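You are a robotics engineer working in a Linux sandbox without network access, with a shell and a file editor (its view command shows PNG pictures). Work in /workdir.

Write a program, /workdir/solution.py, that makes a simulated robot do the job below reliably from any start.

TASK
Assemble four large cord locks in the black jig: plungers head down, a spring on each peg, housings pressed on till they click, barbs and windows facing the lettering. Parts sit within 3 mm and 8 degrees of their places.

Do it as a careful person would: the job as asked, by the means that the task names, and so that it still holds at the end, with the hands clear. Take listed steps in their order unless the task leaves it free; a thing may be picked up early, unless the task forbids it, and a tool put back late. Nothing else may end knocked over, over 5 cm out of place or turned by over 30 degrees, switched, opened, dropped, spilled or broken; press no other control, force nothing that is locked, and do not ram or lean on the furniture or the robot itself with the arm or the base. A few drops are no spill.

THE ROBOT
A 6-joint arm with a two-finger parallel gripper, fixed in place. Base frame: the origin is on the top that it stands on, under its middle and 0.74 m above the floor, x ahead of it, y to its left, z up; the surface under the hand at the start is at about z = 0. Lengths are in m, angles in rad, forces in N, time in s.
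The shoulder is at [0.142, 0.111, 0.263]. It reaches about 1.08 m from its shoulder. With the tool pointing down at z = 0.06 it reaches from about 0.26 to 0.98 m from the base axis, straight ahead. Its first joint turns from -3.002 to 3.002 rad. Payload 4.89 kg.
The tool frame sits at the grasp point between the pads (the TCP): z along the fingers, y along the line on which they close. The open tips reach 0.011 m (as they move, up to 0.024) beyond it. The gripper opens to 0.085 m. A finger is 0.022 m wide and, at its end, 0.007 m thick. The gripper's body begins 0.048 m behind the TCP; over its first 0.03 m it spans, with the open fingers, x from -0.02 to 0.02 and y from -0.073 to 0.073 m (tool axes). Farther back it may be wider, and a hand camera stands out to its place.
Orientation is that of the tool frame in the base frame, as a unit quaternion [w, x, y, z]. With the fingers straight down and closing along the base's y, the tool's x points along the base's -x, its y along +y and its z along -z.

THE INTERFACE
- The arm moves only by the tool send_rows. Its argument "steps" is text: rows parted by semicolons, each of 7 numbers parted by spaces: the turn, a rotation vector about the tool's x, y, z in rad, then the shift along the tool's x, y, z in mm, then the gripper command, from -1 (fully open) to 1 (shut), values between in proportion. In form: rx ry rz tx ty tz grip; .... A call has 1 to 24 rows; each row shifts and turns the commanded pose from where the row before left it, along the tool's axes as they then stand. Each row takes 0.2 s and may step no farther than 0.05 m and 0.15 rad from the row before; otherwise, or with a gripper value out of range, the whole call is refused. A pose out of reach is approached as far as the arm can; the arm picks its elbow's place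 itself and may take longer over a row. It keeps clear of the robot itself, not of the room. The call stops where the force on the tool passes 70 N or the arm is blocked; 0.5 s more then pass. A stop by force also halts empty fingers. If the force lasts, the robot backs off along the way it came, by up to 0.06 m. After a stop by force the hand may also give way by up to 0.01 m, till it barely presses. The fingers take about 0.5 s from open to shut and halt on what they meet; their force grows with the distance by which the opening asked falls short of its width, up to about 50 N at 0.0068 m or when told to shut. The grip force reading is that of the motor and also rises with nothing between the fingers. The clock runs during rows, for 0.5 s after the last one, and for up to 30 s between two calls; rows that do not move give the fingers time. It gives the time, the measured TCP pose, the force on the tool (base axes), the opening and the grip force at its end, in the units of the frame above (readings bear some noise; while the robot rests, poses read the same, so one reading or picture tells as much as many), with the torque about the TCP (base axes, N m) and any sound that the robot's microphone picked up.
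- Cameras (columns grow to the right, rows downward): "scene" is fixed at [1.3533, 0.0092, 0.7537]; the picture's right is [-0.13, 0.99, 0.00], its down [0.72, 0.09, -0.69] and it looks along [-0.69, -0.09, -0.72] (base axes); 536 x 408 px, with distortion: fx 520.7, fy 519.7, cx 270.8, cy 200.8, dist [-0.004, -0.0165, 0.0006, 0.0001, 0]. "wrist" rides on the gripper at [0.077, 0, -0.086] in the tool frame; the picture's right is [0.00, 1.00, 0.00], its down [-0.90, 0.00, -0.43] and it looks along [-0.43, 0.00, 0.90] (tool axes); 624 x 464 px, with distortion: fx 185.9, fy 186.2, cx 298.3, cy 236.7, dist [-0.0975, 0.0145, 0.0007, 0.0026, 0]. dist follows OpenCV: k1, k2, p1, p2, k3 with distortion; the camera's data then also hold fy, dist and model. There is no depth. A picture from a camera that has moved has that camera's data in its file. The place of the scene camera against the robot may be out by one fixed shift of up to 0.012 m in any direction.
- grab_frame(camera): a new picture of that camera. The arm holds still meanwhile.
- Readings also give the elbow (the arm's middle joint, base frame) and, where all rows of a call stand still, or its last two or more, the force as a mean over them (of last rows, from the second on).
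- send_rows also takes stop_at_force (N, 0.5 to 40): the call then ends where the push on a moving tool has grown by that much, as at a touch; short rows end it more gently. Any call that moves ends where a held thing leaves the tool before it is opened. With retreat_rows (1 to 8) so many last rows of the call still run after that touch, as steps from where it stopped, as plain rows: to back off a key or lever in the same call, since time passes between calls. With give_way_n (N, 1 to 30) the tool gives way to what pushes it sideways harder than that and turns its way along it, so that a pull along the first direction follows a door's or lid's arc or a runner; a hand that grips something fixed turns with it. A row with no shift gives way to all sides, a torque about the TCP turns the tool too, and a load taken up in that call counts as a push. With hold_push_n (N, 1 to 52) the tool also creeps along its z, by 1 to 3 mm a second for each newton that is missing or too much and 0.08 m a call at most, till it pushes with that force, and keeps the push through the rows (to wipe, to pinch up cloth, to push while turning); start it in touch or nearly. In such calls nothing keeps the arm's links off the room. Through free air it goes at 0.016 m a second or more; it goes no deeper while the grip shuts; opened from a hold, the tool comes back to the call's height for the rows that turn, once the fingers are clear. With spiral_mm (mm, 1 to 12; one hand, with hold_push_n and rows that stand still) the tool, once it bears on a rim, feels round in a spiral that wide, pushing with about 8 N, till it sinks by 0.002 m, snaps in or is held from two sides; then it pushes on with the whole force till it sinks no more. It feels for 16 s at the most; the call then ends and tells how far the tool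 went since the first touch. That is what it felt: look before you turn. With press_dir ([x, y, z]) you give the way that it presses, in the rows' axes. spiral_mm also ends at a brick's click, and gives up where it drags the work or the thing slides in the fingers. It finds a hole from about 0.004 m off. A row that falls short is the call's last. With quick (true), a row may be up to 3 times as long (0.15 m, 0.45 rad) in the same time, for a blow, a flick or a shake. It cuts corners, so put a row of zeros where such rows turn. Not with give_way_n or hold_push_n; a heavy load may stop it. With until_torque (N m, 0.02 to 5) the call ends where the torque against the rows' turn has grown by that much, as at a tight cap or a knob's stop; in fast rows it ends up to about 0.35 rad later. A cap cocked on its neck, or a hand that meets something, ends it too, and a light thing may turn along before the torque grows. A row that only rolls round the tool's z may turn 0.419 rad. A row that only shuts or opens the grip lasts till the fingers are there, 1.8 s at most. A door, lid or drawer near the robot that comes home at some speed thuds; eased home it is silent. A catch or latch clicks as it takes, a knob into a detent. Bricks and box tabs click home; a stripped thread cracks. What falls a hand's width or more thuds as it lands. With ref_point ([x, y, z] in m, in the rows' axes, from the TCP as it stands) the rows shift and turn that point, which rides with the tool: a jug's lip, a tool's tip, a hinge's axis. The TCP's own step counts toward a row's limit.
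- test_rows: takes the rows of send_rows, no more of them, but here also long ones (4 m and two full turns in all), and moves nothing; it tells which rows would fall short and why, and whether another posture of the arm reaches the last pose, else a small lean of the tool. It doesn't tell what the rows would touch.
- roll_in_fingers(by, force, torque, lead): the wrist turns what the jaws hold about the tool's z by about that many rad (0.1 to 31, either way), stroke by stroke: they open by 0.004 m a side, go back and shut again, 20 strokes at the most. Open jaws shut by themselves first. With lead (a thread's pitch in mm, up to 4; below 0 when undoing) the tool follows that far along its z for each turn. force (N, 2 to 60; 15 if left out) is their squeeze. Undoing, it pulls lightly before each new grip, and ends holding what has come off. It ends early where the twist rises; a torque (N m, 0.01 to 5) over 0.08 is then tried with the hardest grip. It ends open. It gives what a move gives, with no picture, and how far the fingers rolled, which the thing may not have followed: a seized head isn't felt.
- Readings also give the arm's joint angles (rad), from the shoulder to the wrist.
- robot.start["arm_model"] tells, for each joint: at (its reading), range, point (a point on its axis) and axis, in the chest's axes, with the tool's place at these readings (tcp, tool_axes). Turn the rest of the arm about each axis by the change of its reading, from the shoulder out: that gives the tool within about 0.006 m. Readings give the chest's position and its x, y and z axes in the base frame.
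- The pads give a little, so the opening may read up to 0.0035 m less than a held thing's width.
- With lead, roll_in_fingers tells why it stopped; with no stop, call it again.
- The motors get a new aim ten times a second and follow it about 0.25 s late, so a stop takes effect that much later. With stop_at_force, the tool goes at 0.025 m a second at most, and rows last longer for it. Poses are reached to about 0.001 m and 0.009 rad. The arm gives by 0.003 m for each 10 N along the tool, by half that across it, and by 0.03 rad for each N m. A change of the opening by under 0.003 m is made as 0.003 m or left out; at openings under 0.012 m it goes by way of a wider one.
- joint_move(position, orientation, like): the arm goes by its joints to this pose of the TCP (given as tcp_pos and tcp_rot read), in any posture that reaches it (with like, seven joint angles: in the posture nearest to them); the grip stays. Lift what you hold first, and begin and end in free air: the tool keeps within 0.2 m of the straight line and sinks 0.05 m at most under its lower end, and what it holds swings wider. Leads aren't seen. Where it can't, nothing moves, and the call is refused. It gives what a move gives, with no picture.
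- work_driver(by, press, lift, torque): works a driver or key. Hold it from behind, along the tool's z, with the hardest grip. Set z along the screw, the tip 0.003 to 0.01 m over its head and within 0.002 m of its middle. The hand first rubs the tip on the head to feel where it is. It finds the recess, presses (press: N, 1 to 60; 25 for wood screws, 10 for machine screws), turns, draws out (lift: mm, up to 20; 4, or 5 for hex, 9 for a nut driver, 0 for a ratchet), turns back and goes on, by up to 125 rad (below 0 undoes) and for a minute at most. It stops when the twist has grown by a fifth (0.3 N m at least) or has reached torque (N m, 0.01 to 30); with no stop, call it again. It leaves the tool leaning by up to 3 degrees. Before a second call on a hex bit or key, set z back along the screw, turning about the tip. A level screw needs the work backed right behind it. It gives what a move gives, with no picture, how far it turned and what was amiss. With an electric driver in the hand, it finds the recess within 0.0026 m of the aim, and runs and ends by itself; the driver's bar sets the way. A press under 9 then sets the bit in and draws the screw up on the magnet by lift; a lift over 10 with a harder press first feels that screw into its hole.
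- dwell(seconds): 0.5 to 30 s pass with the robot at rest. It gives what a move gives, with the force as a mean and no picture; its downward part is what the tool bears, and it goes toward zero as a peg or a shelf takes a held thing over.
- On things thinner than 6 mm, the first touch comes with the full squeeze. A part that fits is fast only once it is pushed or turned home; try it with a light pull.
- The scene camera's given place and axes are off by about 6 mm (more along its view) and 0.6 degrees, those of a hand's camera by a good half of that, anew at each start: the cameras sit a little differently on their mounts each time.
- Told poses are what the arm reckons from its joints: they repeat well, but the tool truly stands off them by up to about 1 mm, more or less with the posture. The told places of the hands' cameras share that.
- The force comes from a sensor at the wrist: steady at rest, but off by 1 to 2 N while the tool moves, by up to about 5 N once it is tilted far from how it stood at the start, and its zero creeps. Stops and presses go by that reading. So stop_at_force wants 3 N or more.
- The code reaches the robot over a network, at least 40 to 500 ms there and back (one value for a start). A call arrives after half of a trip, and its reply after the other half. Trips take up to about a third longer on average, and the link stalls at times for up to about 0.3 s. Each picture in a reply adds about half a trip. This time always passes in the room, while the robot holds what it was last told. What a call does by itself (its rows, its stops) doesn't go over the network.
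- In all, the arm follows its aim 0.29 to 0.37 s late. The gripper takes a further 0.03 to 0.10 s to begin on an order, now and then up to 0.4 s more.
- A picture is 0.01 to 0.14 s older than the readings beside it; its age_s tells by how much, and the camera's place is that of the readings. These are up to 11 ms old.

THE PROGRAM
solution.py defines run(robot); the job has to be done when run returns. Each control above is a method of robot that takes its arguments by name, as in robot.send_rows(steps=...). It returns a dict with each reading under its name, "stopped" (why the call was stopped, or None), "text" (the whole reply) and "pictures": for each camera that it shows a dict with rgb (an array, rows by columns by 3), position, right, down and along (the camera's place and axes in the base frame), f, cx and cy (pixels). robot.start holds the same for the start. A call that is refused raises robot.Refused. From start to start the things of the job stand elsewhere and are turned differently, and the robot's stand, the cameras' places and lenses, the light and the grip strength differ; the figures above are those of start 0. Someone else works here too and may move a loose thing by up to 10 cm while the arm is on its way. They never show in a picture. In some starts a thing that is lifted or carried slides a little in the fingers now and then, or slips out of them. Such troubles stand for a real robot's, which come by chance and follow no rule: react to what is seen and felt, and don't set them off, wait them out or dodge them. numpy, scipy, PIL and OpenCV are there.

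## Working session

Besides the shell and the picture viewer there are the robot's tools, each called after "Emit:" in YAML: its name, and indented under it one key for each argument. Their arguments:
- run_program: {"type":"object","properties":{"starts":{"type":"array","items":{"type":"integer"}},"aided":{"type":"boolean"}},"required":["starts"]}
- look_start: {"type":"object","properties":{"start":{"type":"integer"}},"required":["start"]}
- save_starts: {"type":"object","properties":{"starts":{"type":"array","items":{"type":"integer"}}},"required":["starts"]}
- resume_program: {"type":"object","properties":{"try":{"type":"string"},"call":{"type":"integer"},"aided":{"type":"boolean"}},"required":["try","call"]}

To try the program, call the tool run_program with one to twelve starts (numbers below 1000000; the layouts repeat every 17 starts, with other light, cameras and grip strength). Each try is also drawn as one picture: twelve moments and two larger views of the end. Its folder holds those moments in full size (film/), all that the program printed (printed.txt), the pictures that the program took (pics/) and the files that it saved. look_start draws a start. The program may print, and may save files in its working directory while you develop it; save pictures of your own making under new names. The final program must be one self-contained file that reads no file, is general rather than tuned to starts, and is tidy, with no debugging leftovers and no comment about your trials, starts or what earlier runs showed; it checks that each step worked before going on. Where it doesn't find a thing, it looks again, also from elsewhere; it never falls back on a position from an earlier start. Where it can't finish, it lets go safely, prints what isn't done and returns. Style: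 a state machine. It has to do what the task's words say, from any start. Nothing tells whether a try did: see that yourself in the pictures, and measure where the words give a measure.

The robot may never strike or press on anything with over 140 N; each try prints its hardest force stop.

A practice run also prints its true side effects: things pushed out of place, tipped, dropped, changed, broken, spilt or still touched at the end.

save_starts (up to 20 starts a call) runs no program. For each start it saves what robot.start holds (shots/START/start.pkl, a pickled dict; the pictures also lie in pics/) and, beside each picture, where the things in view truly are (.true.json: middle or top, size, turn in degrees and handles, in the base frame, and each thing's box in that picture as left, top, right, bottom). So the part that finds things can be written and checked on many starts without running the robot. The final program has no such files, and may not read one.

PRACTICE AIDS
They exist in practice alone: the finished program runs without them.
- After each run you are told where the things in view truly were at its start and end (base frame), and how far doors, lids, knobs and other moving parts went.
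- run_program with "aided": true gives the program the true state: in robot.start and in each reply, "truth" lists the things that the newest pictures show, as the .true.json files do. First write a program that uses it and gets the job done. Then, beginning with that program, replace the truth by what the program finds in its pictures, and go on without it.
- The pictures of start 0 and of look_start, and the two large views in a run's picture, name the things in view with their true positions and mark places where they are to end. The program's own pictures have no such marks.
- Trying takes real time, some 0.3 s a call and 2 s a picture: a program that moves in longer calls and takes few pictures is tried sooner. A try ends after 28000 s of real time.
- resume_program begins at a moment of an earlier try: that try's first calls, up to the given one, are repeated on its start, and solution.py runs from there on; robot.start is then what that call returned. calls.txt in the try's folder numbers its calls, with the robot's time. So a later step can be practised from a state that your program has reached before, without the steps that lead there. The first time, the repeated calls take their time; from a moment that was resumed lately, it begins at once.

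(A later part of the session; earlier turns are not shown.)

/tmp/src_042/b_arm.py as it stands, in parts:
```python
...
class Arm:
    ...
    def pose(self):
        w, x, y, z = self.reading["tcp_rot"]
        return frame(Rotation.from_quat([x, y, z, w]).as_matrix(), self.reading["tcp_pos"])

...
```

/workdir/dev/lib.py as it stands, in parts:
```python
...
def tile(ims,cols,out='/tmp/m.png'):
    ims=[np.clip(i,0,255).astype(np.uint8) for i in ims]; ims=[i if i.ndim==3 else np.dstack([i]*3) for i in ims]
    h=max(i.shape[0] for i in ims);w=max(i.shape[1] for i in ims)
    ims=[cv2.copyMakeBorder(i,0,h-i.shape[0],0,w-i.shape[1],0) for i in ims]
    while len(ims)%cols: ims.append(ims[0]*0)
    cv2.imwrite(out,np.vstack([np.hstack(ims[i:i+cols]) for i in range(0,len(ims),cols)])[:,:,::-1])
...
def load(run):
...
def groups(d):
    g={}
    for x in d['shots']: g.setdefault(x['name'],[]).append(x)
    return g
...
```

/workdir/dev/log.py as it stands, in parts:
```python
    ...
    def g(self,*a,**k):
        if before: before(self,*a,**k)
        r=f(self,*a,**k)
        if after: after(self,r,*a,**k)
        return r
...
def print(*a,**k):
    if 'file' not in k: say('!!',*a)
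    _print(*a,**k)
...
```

```bash
cd /workdir; grep -n "!!" runs/045_start122/log.txt; n=$(grep -n "!! move: something" runs/045_start122/log.txt | cut -d: -f1); tail -n +$((n-8)) runs/045_start122/log.txt | cut -c1-230 | head -70
```

```text
43: 254  480 !! fit: the part has slipped from the fingers
58: 326  595 !! fit: the spring is not in the fingers as it should be
102: 565 1001 !! fit: the part has slipped from the fingers
146: 783 1403 !! move: something is in the way of the fingers
204:1071 1928 !! move: the part has slipped from the fingers
223:1310 2339 !! No further housing was found that could be taken.
225:1314 2355 !! Not done: lock 4 lacks housing.
226:1314 2355 !! clicked 3 setbacks 5 cpu 211
227:1314 2355 !! calls 1314 pics 335 t 2355
 757 1342    push 20 under 51.1 [-4.5 -0.3 19.3] None
 758 1345    push 32 under 49.8 [-8.5 -0.2 31.5] snap
 769 1360 seated housing True [-0.0 0.8 -0.9 | -0.2 0.1 0.2] 0.84 lead 2.7 no truth
 776 1376 insp housing [906.6 -201.4 11.8 | 115.6 -0.5 126.1] 0.84 lead 1.7 gr 0 no truth
 776 1376 == move 1 housing
 776 1376 pick w42.6 o48.1 tilt 10 camz 0.00 held [6.5 0.0 17.5 | 75.1 10.2 -56.4] under 2.5
 781 1397    there True 0.90 [-0.26 -0.13  0.02]
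 783 1403    feel left 7.7 under 10.4 xy [0.93 1.34] F [0.7 0.  1.5] 
 783 1403 !! move: something is in the way of the fingers
 783 1403 == recover 1 housing
 785 1405 == survey 1 housing
 804 1433 [('h', 0.75, 751, 100), ('h', 0.73, 883, -165), ('h', 0.79, 907, -201)]
 804 1433 == review 1 housing
 811 1455 seated housing True [0.1 0.8 -1.1 | -0.3 0.1 0.3] 0.83 lead 2.7 no truth
 817 1467    feel left 3.9 under 47.4 xy [ 0.19 -0.06] F [ 0.2 -1.3  0.7] 
 819 1469 seated spring True [0.8 0.1 0.0 | 180.0 0.0 0.0] 1.00 lead 2.7 no truth
 827 1478 seated plunger True [-0.6 -0.4 0.0 | 0.1 0.1 -2.5] 0.66 lead 1.9 no truth
 833 1490    feel left 4.1 under 47.6 xy [ 0.03 -0.02] F [-0.2  0.   0.9] 
 835 1492 seated spring True [-0.0 -0.3 0.0 | 180.0 0.0 0.0] 1.00 lead 1.9 no truth
 843 1501 seated plunger True [0.2 -0.4 -0.1 | 0.2 0.1 -2.3] 0.66 lead 1.4 no truth
 849 1513    feel left 4.0 under 47.5 xy [ 0.3  -0.12] F [ 0.3 -0.2  1.5] 
 851 1515 seated spring True [0.1 0.2 0.0 | 180.0 0.0 0.0] 1.00 lead 1.4 no truth
 859 1524 seated plunger True [-0.6 -0.3 0.0 | 0.1 0.4 -2.7] 0.67 lead 1.7 no truth
 865 1536 insp housing [751.0 99.7 7.1 | -88.7 0.0 -90.0] 0.91 lead 6.0 gr 0 no truth
 865 1536 == move 1 housing
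 865 1536 pick w43.2 o55.2 tilt 45 camz 0.71 held [-5.0 0.0 18.5 | -90.0 0.0 135.0] under 0.4
 870 1546    there True 0.90 [ 0.24  0.24 -0.01]
 877 1559    feel left 2.4 under 0.0 xy [0.69 0.35] F [-3.2  1.4  1.3] 
 887 1581    feel left 5.5 under 0.5 xy [-0.08 -0.23] F [ 2.5 -0.1  1.1] 
 899 1599 insp housing [766.1 50.4 14.0 | -100.1 0.0 0.0] 0.87 lead 2.9 gr 0 no truth
 899 1599 == fit 1 housing
 899 1599 pick w13.7 o25.7 tilt 0 camz 0.00 held [0.0 0.0 18.1 | 0.0 0.0 180.0] under 8.0
 903 1605    there True 0.88 [ 0.07 -0.21  0.01]
 911 1628    feel left 2.1 under 33.0 xy [ 0.07 -0.42] F [-0.3  0.3  2.1] 
 922 1640 seated housing True [0.3 0.0 0.2 | 0.3 0.0 -0.5] 0.81 lead 2.5 no truth
 922 1640 == press 1 housing
 929 1653    feel left 4.0 under 51.9 xy [0.29 0.08] F [ 0.4 -1.   2. ] 
 930 1656    push 20 under 50.0 [-3.4  0.1 20.2] snap
 941 1672 seated housing True [0.8 1.0 -1.0 | -0.1 0.2 0.1] 0.84 lead 2.1 no truth
 947 1683 insp housing [883.3 -165.0 7.1 | 83.4 -0.0 -90.0] 0.89 lead 6.0 gr 0 no truth
 947 1683 == move 2 housing
 947 1683 pick w27.8 o39.8 tilt 0 camz 0.00 held [5.0 0.0 17.3 | 180.0 0.0 90.0] under 1.1
 952 1700    there True 0.83 [ 0.27  0.08 -0.01]
 955 1708    feel left 3.0 under 0.6 xy [-0.23  0.1 ] F [0.1 0.3 1.8] 
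 962 1724    feel left 6.0 under 1.8 xy [-0.3  -0.39] F [ 0.3 -0.5  1. ] 
 974 1744 insp housing [829.4 50.0 7.1 | 139.8 0.0 -90.0] 0.89 lead 5.5 gr 0 no truth
 974 1744 == move 2 housing
 974 1744 pick w43.2 o55.2 tilt 55 camz 0.82 held [-6.5 0.0 17.5 | -90.0 -0.0 145.0] under 0.8
 979 1754    there True 0.76 [ 0.22  0.26 -0.03]
 986 1767    feel left 2.6 under 0.1 xy [-0.42 -0.93] F [1.6 0.  1. ] 
 997 1792    feel left 5.0 under 0.2 xy [ 0.06 -0.34] F [0.  1.2 1. ] 
1009 1811 insp housing [808.1 49.4 14.0 | -160.3 0.0 0.0] 0.86 lead 2.8 gr 0 no truth
1009 1811 == fit 2 housing
1009 1811 pick w13.7 o25.7 tilt 0 camz 0.00 held [0.0 0.0 18.1 | 0.0 0.0 180.0] under 8.0
1013 1818    there True 0.89 [-0.25 -0.1   0.01]
1023 1842    feel left 2.5 under 31.6 xy [ 0.29 -0.59] F [ 0.3 -1.4  1.9] 
1034 1855 seated housing True [-0.3 -0.0 0.1 | -0.2 0.3 -0.7] 0.82 lead 2.8 no truth
1034 1855 == press 2 housing
1041 1867    feel left 4.1 under 51.9 xy [ 0.22 -0.19] F [-0.4 -0.6  2. ] 
1042 1870    push 20 under 49.8 [-2.5  0.5 21. ] snap
1053 1886 seated housing True [0.0 0.7 -0.9 | -0.3 0.1 -0.0] 0.84 lead 2.3 no truth
1060 1902 insp housing [906.6 -201.2 11.8 | 115.4 -0.4 126.6] 0.84 lead 1.7 gr 0 no truth
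1060 1902 == move 3 housing
1060 1902 pick w43.2 o55.2 tilt 0 camz -0.00 held [6.5 0.0 17.5 | 90.0 0.0 -53.4] under 7.2
1064 1914    there True 0.85 [-0.07 -0.12  0.  ]
1071 1928    STOP stopped in row 11: the held thing left the tool; the commanded pose is now the measured one [] w 0.0 thud
1071 1928 !! move: the part has slipped from the fingers
1071 1928 == recover 3 housing
1076 1934 == survey 3 housing
1095 1962 []
```

View /workdir/runs/045_start122/film.png

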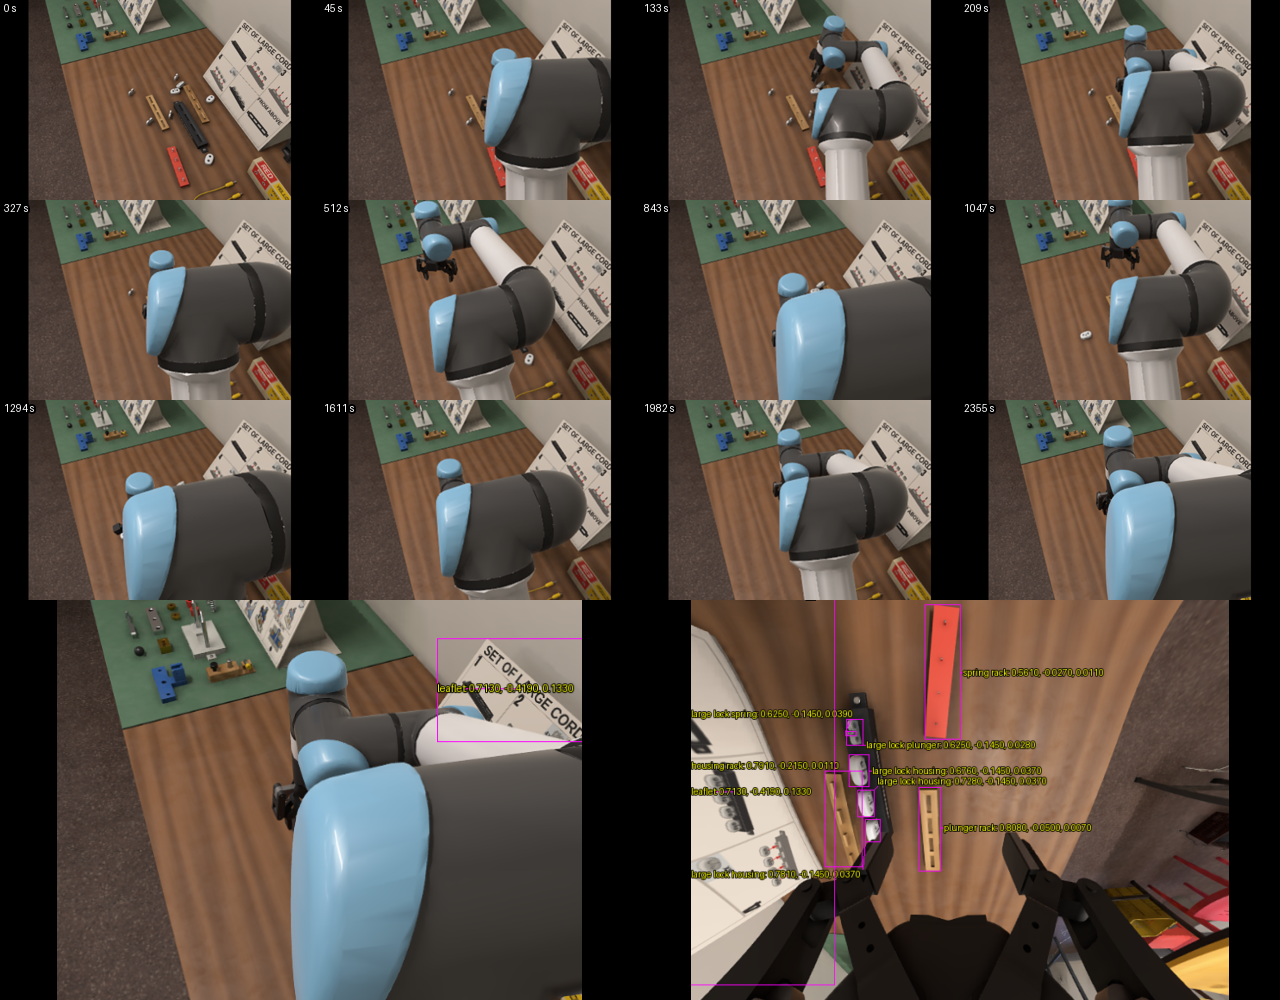

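```bash
cd /workdir && tail -n 22 runs/045_start122/log.txt | cut -c1-200; cat dev/lib.py | head -60; sed -n 1066,1080p runs/045_start122/calls.txt | cut -c1-260
```

```text
1076 1934 == survey 3 housing
1095 1962 []
1095 1962 == review 3 housing
1102 1982 seated housing True [0.1 0.8 -0.8 | -0.3 -0.0 0.9] 0.85 lead 2.8 no truth
1108 1989 seated housing True [0.6 1.3 -0.7 | 0.2 0.1 -0.1] 0.84 lead 2.8 no truth
1114 1996 seated housing True [-0.0 0.8 -0.9 | -0.3 0.1 0.1] 0.84 lead 2.3 no truth
1120 2008    feel left 3.7 under 47.1 xy [-0.2  -0.42] F [ 0.  -0.5  1.2] 
1122 2010 seated spring True [0.2 0.2 0.0 | 180.0 0.0 0.0] 1.00 lead 2.3 no truth
1130 2019 seated plunger True [-0.7 -0.3 0.2 | 0.0 0.2 -2.2] 0.67 lead 1.3 no truth
1130 2019 == survey 3 housing
1165 2085 []
1165 2085 == survey 3 housing
1208 2158 []
1208 2158 == survey 3 housing
1268 2270 []
1268 2270 == survey 3 housing
1310 2339 []
1310 2339 !! No further housing was found that could be taken.
1310 2339 == finish 3 housing
1314 2355 !! Not done: lock 4 lacks housing.
1314 2355 !! clicked 3 setbacks 5 cpu 211
1314 2355 !! calls 1314 pics 335 t 2355
import glob,pickle,json,sys,time
for f in sorted(glob.glob('/workdir/src/*.py')): exec(compile(open(f).read(),f,'exec'))
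def loadpic(f):
    d=json.load(open(f[:-4]+'.json')); d={k:(np.array(v) if isinstance(v,list) else v) for k,v in d.items()}
    d['rgb']=cv2.imread(f)[:,:,::-1].copy(); return d
def tile(ims,cols,out='/tmp/m.png'):
    ims=[np.clip(i,0,255).astype(np.uint8) for i in ims]; ims=[i if i.ndim==3 else np.dstack([i]*3) for i in ims]
    h=max(i.shape[0] for i in ims);w=max(i.shape[1] for i in ims)
    ims=[cv2.copyMakeBorder(i,0,h-i.shape[0],0,w-i.shape[1],0) for i in ims]
    while len(ims)%cols: ims.append(ims[0]*0)
    cv2.imwrite(out,np.vstack([np.hstack(ims[i:i+cols]) for i in range(0,len(ims),cols)])[:,:,::-1])
np.set_printoptions(precision=2,suppress=True,linewidth=160)
def he0():
    m=Mount(); x=np.load('/workdir/dev/he0.npy'); m.correct(np.r_[x[3:],x[:3]]); return m
def pv(f,m,op=0.085): return View(pickle.load(open(f,'rb'))['pictures']['wrist'],m,op)
def overlay(view,items,size=300,pad=8,boxes=(),center=None,gamma=1):
    E=[find_edges(view,s,p,0.0015,boxes) for s,p in items]
    uv=np.vstack([view.project(e.points) for e in E]) if center is None else view.project(center)
    if len(uv)==0: return np.zeros((size,size,3),np.uint8)
    lo=np.clip(uv.min(0)-pad,0,None);hi=np.minimum(uv.max(0)+pad,view.rgb.shape[1::-1]);sc=size/max((hi-lo).max(),1)
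    M=np.array([[sc,0,-lo[0]*sc],[0,sc,-lo[1]*sc]])
    im=cv2.warpAffine((255*(view.rgb/255)**gamma).astype(np.uint8),M,tuple(np.maximum(((hi-lo)*sc).astype(int),1).tolist()),flags=cv2.INTER_CUBIC)
    for e in E:
        for p,q,w in zip(view.project(e.points),view.project(e.points+e.offset[:,None]*e.outward),e.weight):
            a=tuple(((p-lo)*sc).round().astype(int).tolist());b=tuple(((q-lo)*sc).round().astype(int).tolist())
            if w>.2: cv2.line(im,a,b,(255,0,255),1)
            cv2.circle(im,a,1,(0,255,0) if w>.2 else (255,0,0),-1)
    return im
def show(p): return '[%s | %s]'%(' '.join('%.2f'%v for v in p[:3,3]/MM),' '.join('%.1f'%v for v in Rotation.from_matrix(p[:3,:3]).as_euler('ZYX',degrees=True)))
STARTS=(0,1,3,6,9,11,13,14,15)
def dataset(s):
    d=pickle.load(open(f'/workdir/runs/008_start{s}/data.pkl','rb')); m=Mount()
    return d,m,{x['name']:View(x['pic'],m,0.085) for x in d['shots']}
def shots(run):
    return {x['name']:x for x in pickle.load(open(glob.glob(f'/workdir/runs/{run}*/data.pkl')[0],'rb'))}
def crop(x,c=(298,290),r=70,sc=4):
    im=x['pic']['rgb'] if isinstance(x,dict) else x
    im=np.asarray(im)[max(c[1]-r,0):c[1]+r,max(c[0]-r,0):c[0]+r]
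    return cv2.resize(im,None,fx=sc,fy=sc,interpolation=cv2.INTER_CUBIC)
def drawbox(im,view,box,sc=1,col=(0,255,0),off=(0,0)):
    import itertools
    C=np.array(list(itertools.product((-1,1),repeat=3)))
    for a in C:
        for b in C:
            if np.abs(a-b).sum()==2 and tuple(a)<tuple(b):
                uv=view.project(carry(box.pose,np.linspace(a,b,12)*box.half)); uv=uv[uv[:,0]>-900]
                if len(uv)>1: cv2.polylines(im,[(((uv-off)+.5)*sc).astype(np.int32)],False,col,1)
def truthparts(d):
    out=[]
    for t in d['truth']:
        if t['name']=='large lock plunger' and t['tilt']==0: out.append((PLUNGER,on_table(*t['centre'][:2],t['yaw']*DEG,.01075)))
        if t['name']=='large lock housing' and t['tilt']==90 and t['centre'][2]<.0075: out.append((HOUSING,on_table(*t['centre'][:2],t['yaw']*DEG,.007)@turn(EX*np.pi/2)))
    return out
def calibrated(s):
    import os
    d,m,V=dataset(s); f=f'/workdir/dev/cal{s}.pkl'
    if os.path.exists(f): m.offset,jig=pickle.load(open(f,'rb')); return d,m,V,jig
    cv=[V[k] for k in ('c0','c1','c2','c3','c4','c5')]
    plan=Plan(d['jig'],(-.17,-.08),(.17,.08),2*MM)
    sc,p=find_block(JIG,plan,cv[:3],heading(d['jig'])+np.arange(-8,9,2)*DEG)
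1066 1916.6 s send_rows
1067 1918.1 s send_rows
1068 1922.3 s send_rows
1069 1924.0 s send_rows
1070 1925.3 s send_rows
1071 1928.0 s send_rows
1072 1929.2 s send_rows
1073 1930.3 s send_rows
1074 1931.4 s send_rows
1075 1932.5 s send_rows
1076 1933.5 s send_rows
1077 1934.8 s send_rows
1078 1935.9 s send_rows
1079 1939.5 s send_rows
1080 1939.6 s grab_frame
```

```bash
cd /workdir && cat src/h_look.py
```

```text
# ---------------------------------------------------------------- going about and looking

SAME_PLACE = 0.022


class Setback(Exception):
    """A step did not work as planned."""


class Scout:
    """Takes the hand across the table and keeps the bench up to date with what its camera shows."""

    def __init__(self, robot):
        self.arm = Arm(robot)
        self.bench = Bench(self.arm.linkage)
        self.mount = Mount()
        self.area = np.eye(4)
        self.lowest = 0.13
        self.fixtures, self.fixed_bulk = 0.0, False
        self.thorough = False

    def way_to(self, goal, overhang=0.0):
        """Waypoints to the goal, by way of the jig if need be; None if there is no free way."""
        start, opening = self.arm.aim, max(self.arm.opening, round(self.arm.width, 3))
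        middle = tool_pose(carry(self.area, (-0.08, 0, 0.2)), heading(self.area))
        for stations in ([start, goal], [start, middle, goal]):
            legs = [self.bench.route(*leg, opening, overhang) for leg in zip(stations, stations[1:])]
            if all(legs):
                return sum(legs, [])
        return None

    def travel(self, goal, overhang=0.0):
        stops = self.way_to(goal, overhang)
        if not stops:
            raise Setback("no free way")
        self.go(stops)
        if self.arm.fell_short:
            raise Setback("out of reach")

    def go(self, stops):
        """Runs through the waypoints. Where the arm bumps into something, that place is shunned from then on."""
        if not self.arm.move(*stops, rest=2) and not self.arm.fell_short:
            if "left the tool" in self.arm.reading["stopped"]:
                raise Setback("the part has slipped from the fingers")
            self.bench.bumps.append(self.arm.pose[:3, 3])
            raise Setback("stopped on the way")

    def set_fingers(self, opening):
        """Opens or shuts the empty hand, high enough for the fingers to sweep clear of everything."""
        arm, cloud = self.arm, self.bench.cloud()
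        if opening != arm.opening:
            low = raised(arm.aim, max(0.0, TRAVEL_HEIGHT - underside(arm.aim, min(opening, arm.opening))))
            clear = (pose for lift in (0.0, 0.03, 0.06, 0.1) for pose in [raised(low, lift)]
                     if all(self.bench.room(pose, width, cloud) > 8 * MM for width in np.linspace(arm.opening, opening, 4)))
            self.go([next(clear, low)])
            arm.set_opening(opening)

    def snap(self):
        return View(self.arm.picture(), self.mount, self.arm.width)

    def look(self, target, sight, yaw):
        """A list with the view of the target from the end of the sight vector; empty if the camera cannot get there."""
        tool = self.bench.viewpoint(target, target + sight, yaw, self.lowest)
        self.set_fingers(FULL_OPENING)
        stops = tool is not None and self.way_to(tool)
        if not stops:
            return []
        self.go(stops)
        return [self.snap()]

    def look_in_area(self, target, sight, yaw):
        return self.look(carry(self.area, target), self.area[:3, :3] @ sight, heading(self.area) + yaw * DEG)

    def handy_yaw(self, pose):
        """That direction along a thing in which the wrist is least wound up."""
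        yaws = heading(pose), heading(pose) + np.pi
        return min(yaws, key=lambda yaw: abs(self.arm.linkage.roll(tool_pose(pose[:3, 3], yaw))))

    def seek_jig(self):
        """Steps towards the likeliest place, looking anew with both cameras after each step. True once the jig is found."""
        arm, views, ruled_out = self.arm, [], []
        arm.move(raised(arm.aim, max(0.0, 0.32 - arm.aim[2, 3])))
        for _ in range(12):
            views.append(self.snap())
            guess = guess_jig([View(arm.picture("scene")), *views], ruled_out)
            way = (guess - arm.aim)[:3, 3] * (1, 1, 0)
            try:
                if np.linalg.norm(way) < 0.2 and len(views) > 1:
                    self.spot_jig(guess)
                    return True
                self.travel(shift(*way * 0.17 / max(np.linalg.norm(way), 0.17)) @ arm.aim)
            except Setback:
                ruled_out.append(guess[:3, 3])
        return False

    def spot_jig(self, guess):
        """Looks down on a guess from high up, and finds the jig there and the leaflet behind it."""
        self.lowest, views = 0.29, []
        for _ in range(2):
            self.area = on_table(*guess[:2, 3], self.handy_yaw(guess))
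            views += [view for x in (-0.06, 0.08) for view in self.look_in_area((x, 0, 0), (-0.1, 0, 0.40), 0)]
            score, guess = find_bars(JIG, Plan(self.area, (-0.25, -0.2), (0.25, 0.2), 2 * MM), views, np.arange(0, 180, 2) * DEG)[0]
            if score < 0.5:
                raise Setback("the jig is not there")
            if apart(guess[:3, 3], self.area[:3, 3]) < 0.05 and abs(guess[:3, 0] @ self.area[:3, 1]) < 0.25:
                break
        self.area = on_table(*guess[:2, 3], self.handy_yaw(guess))
        self.bench.jig = Thing(JIG, self.area)
        self.bench.walls = find_leaflet(Plan(self.area, (-0.5, -0.4), (0.5, 0.4), 3 * MM), views, guess[:3, 3])

    def overview(self, wide):
        """Views that cover the table around the jig."""
        self.lowest, views = 0.125, []
        stations = (-0.38, -0.2, 0.0, 0.2, 0.38) if wide else (-0.29, -0.1, 0.09, 0.28)
        rows = (-0.27, -0.08, 0.08, 0.27) if wide else (-0.17, 0.0, 0.17)
        for index, x in enumerate(stations):
            for y in rows[::(-1) ** index]:
                if all(wall.distance(carry(self.area, (0, y, 0))) > 0.05 and wall.distance(carry(self.area, (0, y, 0.24))) > 0.13
                       for wall in self.bench.walls):
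                    views += self.look_in_area((x, y, 0), (0, 0, 0.235), 0 if x < 0.15 else 150)
        return views

    def lock_views(self, locks):
        """Views of these locks, from high enough to clear what may lie on them."""
        self.lowest = 0.065
        return [view for lock in locks for view in self.views_around(self.bench.seat(lock, PLUNGER), PLUNGER.looks[0], 0.14)]

    def table_plan(self, pitch):
        return Plan(self.area, (-0.48, -0.39), (0.48, 0.39), pitch)

    def map_obstacles(self, views):
        """Finds the racks, the clutter and the free spots; from then on the hand may come low."""
        bench, plan = self.bench, self.table_plan(3 * MM)
        bench.racks = find_racks(plan, views, bench.jig.boxes())
        bench.clutter, bare, bulky = find_clutter(plan, views, bench.blocks, bench.walls, self.fixed_bulk)
        bench.bulk_map = plan, (ndimage.distance_transform_edt(~bulky) * plan.pitch).astype(np.float32)
        spots = plan.points[::7, ::7][~plan.grown(~bare, 0.035)[::7, ::7]]
        spots = spots[bench.bulk_distance(spots) > 0.08]
        bench.spots = spots[[bench.linkage.spare_reach(tool_pose(spot + EZ * 0.1, 0)) > 0.05 for spot in spots]]
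        self.lowest = 0.034

    def map_table(self, views):
        """Finds the obstacles and the loose parts; stray springs are sought only if some are missing."""
        bench = self.bench
        self.map_obstacles(views)
        bench.loose = [Thing(SPRING, pin, merit=0.9) for pin in bench.pins() if not pin_is_bare(pin[:3, 3], views)]
        self.note_parts(find_parts(self.table_plan(3 * MM), views, bench, self.thorough) + bench.fitted)
        if sum(part.shape is SPRING for part in bench.loose + bench.fitted) < len(SLOTS):
            self.note_parts(find_springs(self.table_plan(2 * MM), views, bench, 8, self.fixtures))

    def note_fixtures(self, views):
        """Remembers the bulky things, and what looks like a spring and is none, such as screws and writing."""
        self.fixed_bulk = self.bench.bulk_map[1] == 0
        self.fixtures = cv2.dilate(steel_map(self.table_plan(2 * MM), views, self.bench)[0], disc(2))

    def note_parts(self, parts):
        """Adds parts to the bench; what was taken for clutter at their places is explained by them."""
        bench = self.bench
        for part in parts:
            clear = cKDTree(part.points()[:, :2]).query(bench.clutter[:, :2], distance_upper_bound=0.02)[0] > 9 * MM
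            bench.clutter = bench.clutter[clear | (bench.clutter[:, 2] > 0.0125)]
        bench.loose += [part for part in parts if part not in bench.fitted]

    def calibrate_on(self, views, reaches):
        """Fits the camera's place, together with the jig and the parts that rest level on the table."""
        bench = self.bench
        parts = [part for part in bench.loose if part.shape is not SPRING and part.merit > 0.62 and part.off_level() < 2.5 * MM]
        things = [[JIG, on_table(*bench.jig.place[:2], heading(bench.jig.pose)), spread_of(10, 0.2, 0.05, 5)]]
        things += [[part.shape, part.levelled(), spread_of(3, 0.2, 1, 5)] for part in parts]
        calibrate(self.mount, things, views, reaches)
        for thing, (_, pose, _) in zip([bench.jig, *parts], things):
            thing.pose = pose
        bench.jig.pose = on_table(*bench.jig.place[:2], heading(bench.jig.pose))

    def jig_views(self):
        """Close views of the jig from all around."""
        stances = [((0.06, 0, 0.02), (0.03, 0, 0.12), 150), ((0, 0, 0.02), (0, 0, 0.14), 90), ((0, 0, 0.012), (0, -0.09, 0.11), 90),
                   ((0.05, 0, 0.02), (-0.04, 0, 0.12), 0), ((-0.06, 0, 0.02), (-0.03, 0, 0.12), 0),
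                   ((0, 0, 0.012), (0, 0.09, 0.11), -90), ((0, 0, 0.02), (0, 0, 0.14), -90)]
        return [view for stance in stances for view in self.look_in_area(*stance)]

    def views_around(self, pose, leans, distance=0.105):
        """Views of a place from directions that lean so many degrees along and across the thing there."""
        yaw = self.handy_yaw(pose)
        sights = [turn(EZ * yaw)[:3, :3] @ (np.tan(along * DEG), np.tan(across * DEG), 1) for along, across in leans]
        return [view for sight in sights for view in self.look(pose[:3, 3], sight * distance, yaw)]

    def rescan(self, centre, views, thorough):
        """Finds the white parts at a place anew, and those beside it as far as they are plain to see."""
        bench = self.bench
        found = find_parts(Plan(on_table(*centre[:2], 0), (-0.075, -0.075), (0.075, 0.075), 2 * MM), views, bench, thorough)
        found = [part for part in found if apart(part.place, centre) < (0.055 if part.merit > SURE else SAME_PLACE)]
        bench.loose = [part for part in bench.loose if part.shape is SPRING
                       or apart(part.place, centre) > (SAME_PLACE if part.merit > LIKELY else 0.045)
                       and all(apart(part.place, other.place) > 0.012 for other in found)]
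        self.note_parts(found)
        return found

    def inspect(self, part):
        """Looks closely where a part was seen. Gives what is there now, or None."""
        if part.shape is not SPRING:
            seen = self.inspect_white(part)
        else:
            self.bench.loose.remove(part)
            seen = self.inspect_pin(part) if self.bench.on_pin(part) else self.inspect_stray(part)
        if seen:
            seen.ground = self.bench.ground_under(seen)
            if seen.upright:
                seen.pose = on_table(*seen.place[:2], heading(seen.pose), seen.place[2])
            elif seen.shape is not SPRING and seen.off_level() < 1.2 * MM:
                seen.pose = seen.levelled()
        return seen

    def inspect_white(self, part):
        """Adds views till the part is found and its sides are told apart."""
        views, seen = [], None
        for leans in part.shape.looks:
            views += self.views_around(part.pose, leans)
            seen = nearest(self.rescan(part.place, views, self.thorough or len(views) > 3), part.place, LIKELY)
            if seen:
                part = seen
                if read_marks(seen, views, self.bench.boxes()) > 1.2 or seen.shape is PLUNGER and not seen.upright:
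                    break
        return seen

    def inspect_pin(self, spring):
        """Measures the rack again, and with it the pin that the spring stands on."""
        bench, rack = self.bench, self.bench.spring_rack
        views = self.views_around(spring.pose @ turn(EZ * np.pi / 2), SPRING.looks[0], distance=0.12)
        seen = fit_block(SPRING_RACK, rack.pose, views)
        if seen.agreement < 0.35 or apart(seen.place, rack.place) > 6 * MM:
            raise Setback("the spring rack is not where it was")
        moved = on_table(*seen.place[:2], heading(seen.pose)) @ inverse(rack.pose)
        for thing in [spring, rack, *(part for part in bench.loose if part.shape is SPRING and bench.on_pin(part))]:
            thing.pose = moved @ thing.pose
        if pin_is_bare(spring.place, views):
            return None
        bench.loose.append(spring)
        return spring

    def inspect_stray(self, spring):
        views, plan = [], Plan(on_table(*spring.place[:2], 0), (-0.025, -0.025), (0.025, 0.025), 1 * MM)
        for leans in SPRING.looks:
            views += self.views_around(spring.pose @ turn(EZ * np.pi / 2), leans, distance=0.09)
            seen = nearest(find_springs(plan, views, self.bench, 3), spring.place, 0.42)
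            if seen:
                self.align_with_block(seen)
                self.note_parts([seen])
                return seen
        return None

    def align_with_block(self, spring):
        """A spring that stands, or lies nearly along the block beside it, is best taken square to that block."""
        block = min(self.bench.blocks, key=lambda block: block.boxes()[0].distance(spring.place))
        along, across, _ = spring.pose[:3, 2] @ block.pose[:3, :3]
        if spring.upright:
            spring.pose = on_table(*spring.place[:2], heading(block.pose) + np.pi / 2, spring.place[2])
        elif abs(along) > np.cos(8 * DEG):
            spring.pose = nudge(spring.pose, np.r_[0, 0, 0, -EZ * np.arctan(across / along)])


def nearest(parts, place, least_merit):
    """The well-seen part at or close to a place, if there is one."""
    parts = [part for part in parts if part.merit > least_merit and apart(part.place, place) < SAME_PLACE]
    return min(parts, key=lambda part: apart(part.place, place), default=None)
```

```bash
cd /workdir && sed -n 60,110p dev/lib.py | cut -c1-220; cat dev/rec.py | cut -c1-220; cat src/b_arm.py | sed -n 38,215p
```

```text
    sc,p=find_block(JIG,plan,cv[:3],heading(d['jig'])+np.arange(-8,9,2)*DEG)
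    things=[[JIG,p,spread_of(10,.2,.05,5)]]
    calibrate(m,things,cv+[V['s1'],V['s2']],(8,6,4,3,2,1.5,1.5,1,1))
    things+=[[sh,p,spread_of(3,.2,1,5)] for sh,p in truthparts(d)]
    calibrate(m,things,list(V.values()),(3,2,1.5,1,1,1))
    pickle.dump((m.offset,things[0][1]),open(f,'wb')); return d,m,V,things[0][1]
def load(run):
    d=pickle.load(open(glob.glob(f'/workdir/runs/{run}/data.pkl')[0],'rb')); m=Mount(); m.offset=d['mount']
    if glob.glob(f'/workdir/runs/{run}/cal.pkl'): m.offset,d['jig']=pickle.load(open(f'/workdir/runs/{run}/cal.pkl','rb'))
    for x in d['shots']: x['view']=View(x['pic'],m,x['read']['gripper_width'])
    d['m']=m; T={}
    for x in d['shots']:
        if x['name'] in('high','over','jig'):
            for t in x['truth'] or []: T[(t['name'],tuple(t['centre']))]=t
    d['truth']=list(T.values()); return d
def vs(d,*names): return [x['view'] for x in d['shots'] if x['name'] in names]
class FakeRobot:
    def __init__(s,d): s.start=d['start']
def scout(d):
    sc=Scout(FakeRobot(d)); sc.mount=d['m']; sc.area=d['area']; sc.bench.jig=Thing(JIG,d['jig'])
    sc.bench.walls=[Box(p,-h,h) for p,h in d['walls']]; return sc
def judge(th,truth):
    T=[t for t in truth if t['name'] in('large lock plunger','large lock housing')]
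    t=min(T,key=lambda t:np.linalg.norm(th.place-t['centre'])); c=carry(th.pose,[0,0,.0016 if th.shape is PLUNGER else 0])
    tilt=np.degrees(np.arccos(np.clip(th.pose[2,2],-1,1)))
    ok=th.shape.name in t['name'] and np.linalg.norm(c-t['centre'])<.0025 and min(abs(tilt-t['tilt']),abs(180-tilt-t['tilt']) if th.shape is HOUSING else 99)<7
    return ok,'%s %.2f(%.2f) d%s tilt %.0f/%d %s'%(th.shape.name[0].upper(),th.merit,th.agreement,np.round((c-t['centre'])/MM,1),tilt,t['tilt'],t['name'][11]),np.linalg.norm(c-t['centre'])
def vcrop(v,c,r=.03,size=200,gain=1):
    uv=v.project(np.array([c,c+v.pose[:3,0]*r])); k=np.linalg.norm(uv[1]-uv[0]); sc=size/2/k
    M=np.array([[sc,0,size/2-uv[0,0]*sc],[0,sc,size/2-uv[0,1]*sc]]); return cv2.warpAffine(v.rgb*gain,M,(size,size),flags=cv2.INTER_CUBIC)
def groups(d):
    g={}
    for x in d['shots']: g.setdefault(x['name'],[]).append(x)
    return g
def springs_of(d):
    T={}
    for x in d['shots']:
        if x['name']=='after':
            for t in x['truth']:
                if t['name']=='large lock spring': T[tuple(np.round(t['centre'],2))]=t
    return list(T.values())
def topmap(sc,V,extra=(),out='/tmp/m.png'):
    b=sc.bench; plan=sc.table_plan(1*MM); P=plan.at(0)
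    im=np.dstack([np.nan_to_num(mosaic(V,'light',P)[1])]*3); im=np.clip(im/np.percentile(im,97),0,1)**.6*255; im=np.ascontiguousarray(im.astype(np.uint8))
    def px(p): q=(carry(inverse(plan.pose),p)[...,:2]-plan.low)/plan.pitch; return q
    for p,q in zip(b.clutter,px(b.clutter)): cv2.circle(im,(int(q[0]),int(q[1])),1,(255,0,0) if p[2]>.02 else (255,255,0),-1)
    for q in px(b.spots): cv2.circle(im,(int(q[0]),int(q[1])),1,(0,255,0),-1)
    for p,col in extra:
        q=px(p); cv2.circle(im,(int(q[0]),int(q[1])),4,col,-1)
    cv2.imwrite(out,im[:,:,::-1])


# ---- development recorder
import pickle, time, warnings; warnings.simplefilter("ignore")
np.set_printoptions(precision=2,suppress=True,linewidth=170)
def show(p): return '[%s | %s]'%(' '.join('%.1f'%v for v in p[:3,3]/MM),' '.join('%.1f'%v for v in Rotation.from_matrix(p[:3,:3]).as_euler('ZYX',degrees=True)))
MAXCALLS=2200
class Rec:
    def __init__(s,robot):
        s.r=robot; s.start=robot.start; s.Refused=robot.Refused; s.shots=[]; s.tag=''; s.last=robot.start; s.truth=robot.start.get('truth'); s.calls=0; s.known=[]; s.ready=False
    def send_rows(s,**k):
        if s.calls>MAXCALLS: raise RuntimeError('call cap')
        s.last=s.r.send_rows(**k); s.calls+=1; return s.last
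    def grab_frame(s,**k):
        r=s.r.grab_frame(**k); s.truth=r.get('truth'); s.calls+=1
        s.shots.append(dict(name=s.tag,pic=r['pictures'][k['camera']],truth=s.truth,call=s.calls,read={a:b for a,b in s.last.items() if a not in('truth','pictures','text')}))
        for t in s.truth or []:
            if not any(n==t['name'] and np.linalg.norm(np.subtract(c,t['centre']))<.004 for n,c in s.known):
                if s.ready and not s.tag.startswith('hand') and (t['centre'][2]<.026 or 'lock' not in t['name']): say('NEW',t['name'],t['centre'],t.get('yaw'),t.get('tilt'))
                s.known.append((t['name'],t['centre']))
        return r
    def __getattr__(s,n): return getattr(s.r,n)
    def save(s,**extra): pickle.dump(dict(shots=s.shots,**extra),open('data.pkl','wb'))

class Linkage:
    """Where the arm's links stand for a tool pose, in its elbow-up posture."""
    UPPER_ARM, FOREARM, SIDE_STEP, WRIST_LINK, WRIST_ACROSS, HAND = 0.425, 0.392, 0.134, 0.1, 0.127, 0.242
    ROLL_LIMIT = 3.0

    def __init__(self, start):
        self.shoulder = np.add(start["chest position"], start["arm_model"]["point"][0])

    def _wrist(self, pose):
        centre = pose[:3, 3] - self.HAND * pose[:3, 2]
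        out = centre - self.shoulder
        pan = np.arctan2(out[1], out[0]) - np.arcsin(min(1.0, self.SIDE_STEP / np.hypot(*out[:2])))
        side = np.array([-np.sin(pan), np.cos(pan), 0.0])
        return centre, side, unit(np.cross(pose[:3, 2], side))

    def roll(self, pose):
        """The last joint's angle."""
        link = self._wrist(pose)[2]
        return np.arctan2(link @ pose[:3, 1], -link @ pose[:3, 0])

    def _joints(self, pose):
        centre, side, link = self._wrist(pose)
        knuckle = centre - self.WRIST_LINK * link
        wrist = knuckle - self.WRIST_ACROSS * side
        return centre, knuckle, wrist, side

    def spare_reach(self, pose):
        centre, knuckle, wrist, _ = self._joints(pose)
        span = np.linalg.norm(wrist - self.shoulder)
        inmost = min(np.hypot(*point[:2]) for point in (pose[:3, 3], centre, knuckle))
        return min(self.UPPER_ARM + self.FOREARM - span, span - 0.25, inmost - 0.26)

    def reaches(self, pose):
        return self.spare_reach(pose) > 6 * MM and abs(self.roll(pose)) < self.ROLL_LIMIT

    def spheres(self, pose):
        """Centres and radii of spheres that cover the wrist and the forearm."""
        centre, knuckle, wrist, side = self._joints(pose)
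        out = wrist - self.shoulder
        span = np.linalg.norm(out)
        along = (self.UPPER_ARM ** 2 - self.FOREARM ** 2 + span ** 2) / (2 * span)
        rise = np.sqrt(max(self.UPPER_ARM ** 2 - along ** 2, 0.0))
        elbow = self.shoulder + along * out / span + rise * unit(np.cross(out, side))
        axis, link = pose[:3, 2], unit(centre - knuckle)
        centres = [centre + 0.08 * axis, centre + 0.04 * axis, centre, centre - 0.03 * axis,
                   centre - 0.05 * link, knuckle, knuckle - 0.03 * link, knuckle - 0.06 * side,
                   wrist, wrist - 0.02 * side]
        centres += [wrist + share * (elbow - wrist) for share in (0.12, 0.24, 0.36, 0.5)]
        return np.array(centres), np.full(len(centres), 0.05)

    def path(self, start, end):
        """Poses along a straight line; the hand rolls the way that its last joint allows."""
        swing = np.cross(start[:3, 2], end[:3, 2])
        swing = unit(swing) * np.arctan2(np.linalg.norm(swing), start[:3, 2] @ end[:3, 2])
        travel = end[:3, 3] - start[:3, 3]
        first, last = self.roll(start), self.roll(end)
        pan = np.arccos(np.clip(self._wrist(start)[1] @ self._wrist(end)[1], -1, 1))
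        turning = np.linalg.norm(swing) + abs(last - first) + pan
        count = int(max(np.linalg.norm(travel) / 0.04, turning / 0.13)) + 1
        poses = []
        for share in np.arange(1, count + 1) / count:
            pose = nudge(start, share * np.r_[travel, swing])
            poses.append(pose @ turn(EZ * (first + share * (last - first) - self.roll(pose))))
        return poses


class Arm:
    """Moves the tool by rows, and keeps track of the pose that they command."""
    FREE_STRIDE, LOADED_STRIDE = 0.042, 0.016

    def __init__(self, robot):
        self.robot = robot
        self.linkage = Linkage(robot.start)
        self.reading = robot.start
        self.aim = self.pose
        self.opening = FULL_OPENING
        self.stride = self.FREE_STRIDE
        self.snaps = 0

    @property
    def pose(self):
        w, x, y, z = self.reading["tcp_rot"]
        return frame(Rotation.from_quat([x, y, z, w]).as_matrix(), self.reading["tcp_pos"])

    @property
    def width(self):
        return self.reading["gripper_width"]

    @property
    def force(self):
        return np.array(self.reading["contact_force"])

    @property
    def fell_short(self):
        return "out of reach" in self.reading["text"]

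    def _send(self, poses, **options):
        grip = float(np.clip(1 - 2 * self.opening / FULL_OPENING, -1, 1))
        rows = []
        for before, after in zip([self.aim] + poses, poses):
            step = inverse(before) @ after
            rows.append(" ".join(f"{v:.5f}" for v in (*rotvec_of(step), *step[:3, 3] / MM, grip)))
        self.reading = self.robot.send_rows(steps="; ".join(rows), **options)
        self.snaps += "snap" in str(self.reading.get("heard"))

    def follow(self, stops, **options):
        """Runs through the poses, with rows between those that lie far apart. False if something stopped the arm."""
        poses = []
        for before, after in zip([self.aim] + stops, stops):
            step = gap(before, after)
            count = int(max(np.linalg.norm(step[:3]) / self.stride, np.linalg.norm(step[3:]) / 0.135)) + 1
            poses += [nudge(before, step * (k + 1) / count) for k in range(count)]
        for first in range(0, len(poses), 24):
            batch = poses[first:first + 24]
            self._send(batch, **options)
            if self.reading["stopped"] or self.fell_short:
                self.aim = self.pose
                return False
            miss = gap(batch[-1], self.pose)
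            size = max(np.linalg.norm(miss[:3]) / MM, np.linalg.norm(miss[3:]) / 0.012)
            self.aim = nudge(batch[-1], np.interp(size, (0.6, 1.6), (0.3, 1.0)) * miss)
        return True

    def move(self, *goals, rest=1):
        poses, start = [], self.aim
        for goal in goals:
            poses += self.linkage.path(start, goal)
            start = goal
        return self.follow(poses + [start] * rest)

    def settle(self, goal):
        """Comes down on a pose, again if need be, till the tool stands close to it."""
        for _ in range(5):
            if not self.move(raised(goal, 4 * MM), goal, rest=2):
                return False
            if np.linalg.norm(gap(self.pose, goal)[:2]) < 0.35 * MM:
                break
        return True

    def feel(self, goal, force, stride=1 * MM):
        """Creeps straight to the goal, or up to the first touch. Gives the distance that was left."""
        start, step = self.aim, gap(self.aim, goal)
        length = np.linalg.norm(step[:3])
        count = int(length / stride) + 1
        if self.follow([nudge(start, step * (k + 1) / count) for k in range(count)], stop_at_force=force):
            return 0.0
        left = gap(self.pose, goal)[:3] @ unit(step[:3])
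        self.aim = nudge(goal, -step * left / length)
        return max(left, 1e-6)

    def push(self, force, way=np.zeros(3)):
        """Bears down with this force, going a level way meanwhile."""
        poses = [shift(*way * share) @ self.aim for share in np.arange(1, 13) / 12]
        self._send(poses, hold_push_n=force, press_dir=(-self.aim[2, :3]).tolist())
        self.aim = self.pose

    def ease_off(self):
        """Takes a downward push back slowly, so that nothing jumps."""
        self.follow([raised(self.aim, height) for height in np.arange(1, 19) * MM])

    def back_off(self, direction, distance):
        """Draws the hand straight back; the first stretch takes up what it was pressed in by."""
        start = self.aim
        for stretch in (min(distance, 0.02), distance):
            self.move(nudge(start, np.r_[direction * stretch, 0, 0, 0]))

    def set_opening(self, opening):
        self.opening = opening
        self.follow([self.aim])

    def picture(self, camera="wrist"):
        return self.robot.grab_frame(camera=camera)["pictures"][camera]
```

```bash
cd /workdir && cat > /tmp/a.py <<'E'
exec(open('dev/lib.py').read())
d=load('045_start122'); g=groups(d); print({k:len(v) for k,v in g.items() if 'survey' in k or 'move' in k})
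x=g['move1060'][-1]; print(x['read']['tcp_pos'])
V=[x['view'] for x in g['survey1130']]
print([np.round(v.pose[:3,3],2).tolist() for v in V])
tile([cv2.resize(v.rgb,None,fx=.62,fy=.62) for v in V[:16]],4)
E
python /tmp/a.py
```

```text
{'move48': 1, 'survey259': 8, 'survey331': 8, 'move529': 1, 'survey570': 8, 'move670': 1, 'move696': 1, 'move776': 1, 'survey785': 8, 'move865': 1, 'move947': 1, 'move974': 1, 'move1060': 1, 'survey1076': 8, 'survey1130': 15, 'survey1165': 20, 'survey1208': 27, 'survey1268': 20}
[0.9128, -0.1983, 0.0648]
[[0.32, -0.23, 0.23], [0.32, -0.07, 0.27], [0.32, 0.12, 0.23], [0.5, 0.12, 0.23], [0.5, -0.07, 0.23], [0.5, -0.23, 0.23], [0.7, -0.23, 0.23], [0.7, -0.07, 0.23], [0.7, 0.12, 0.23], [0.9, 0.12, 0.23], [0.9, -0.07, 0.23], [0.9, -0.23, 0.23], [1.05, -0.23, 0.27], [1.08, -0.07, 0.27], [1.05, 0.12, 0.27]]
```

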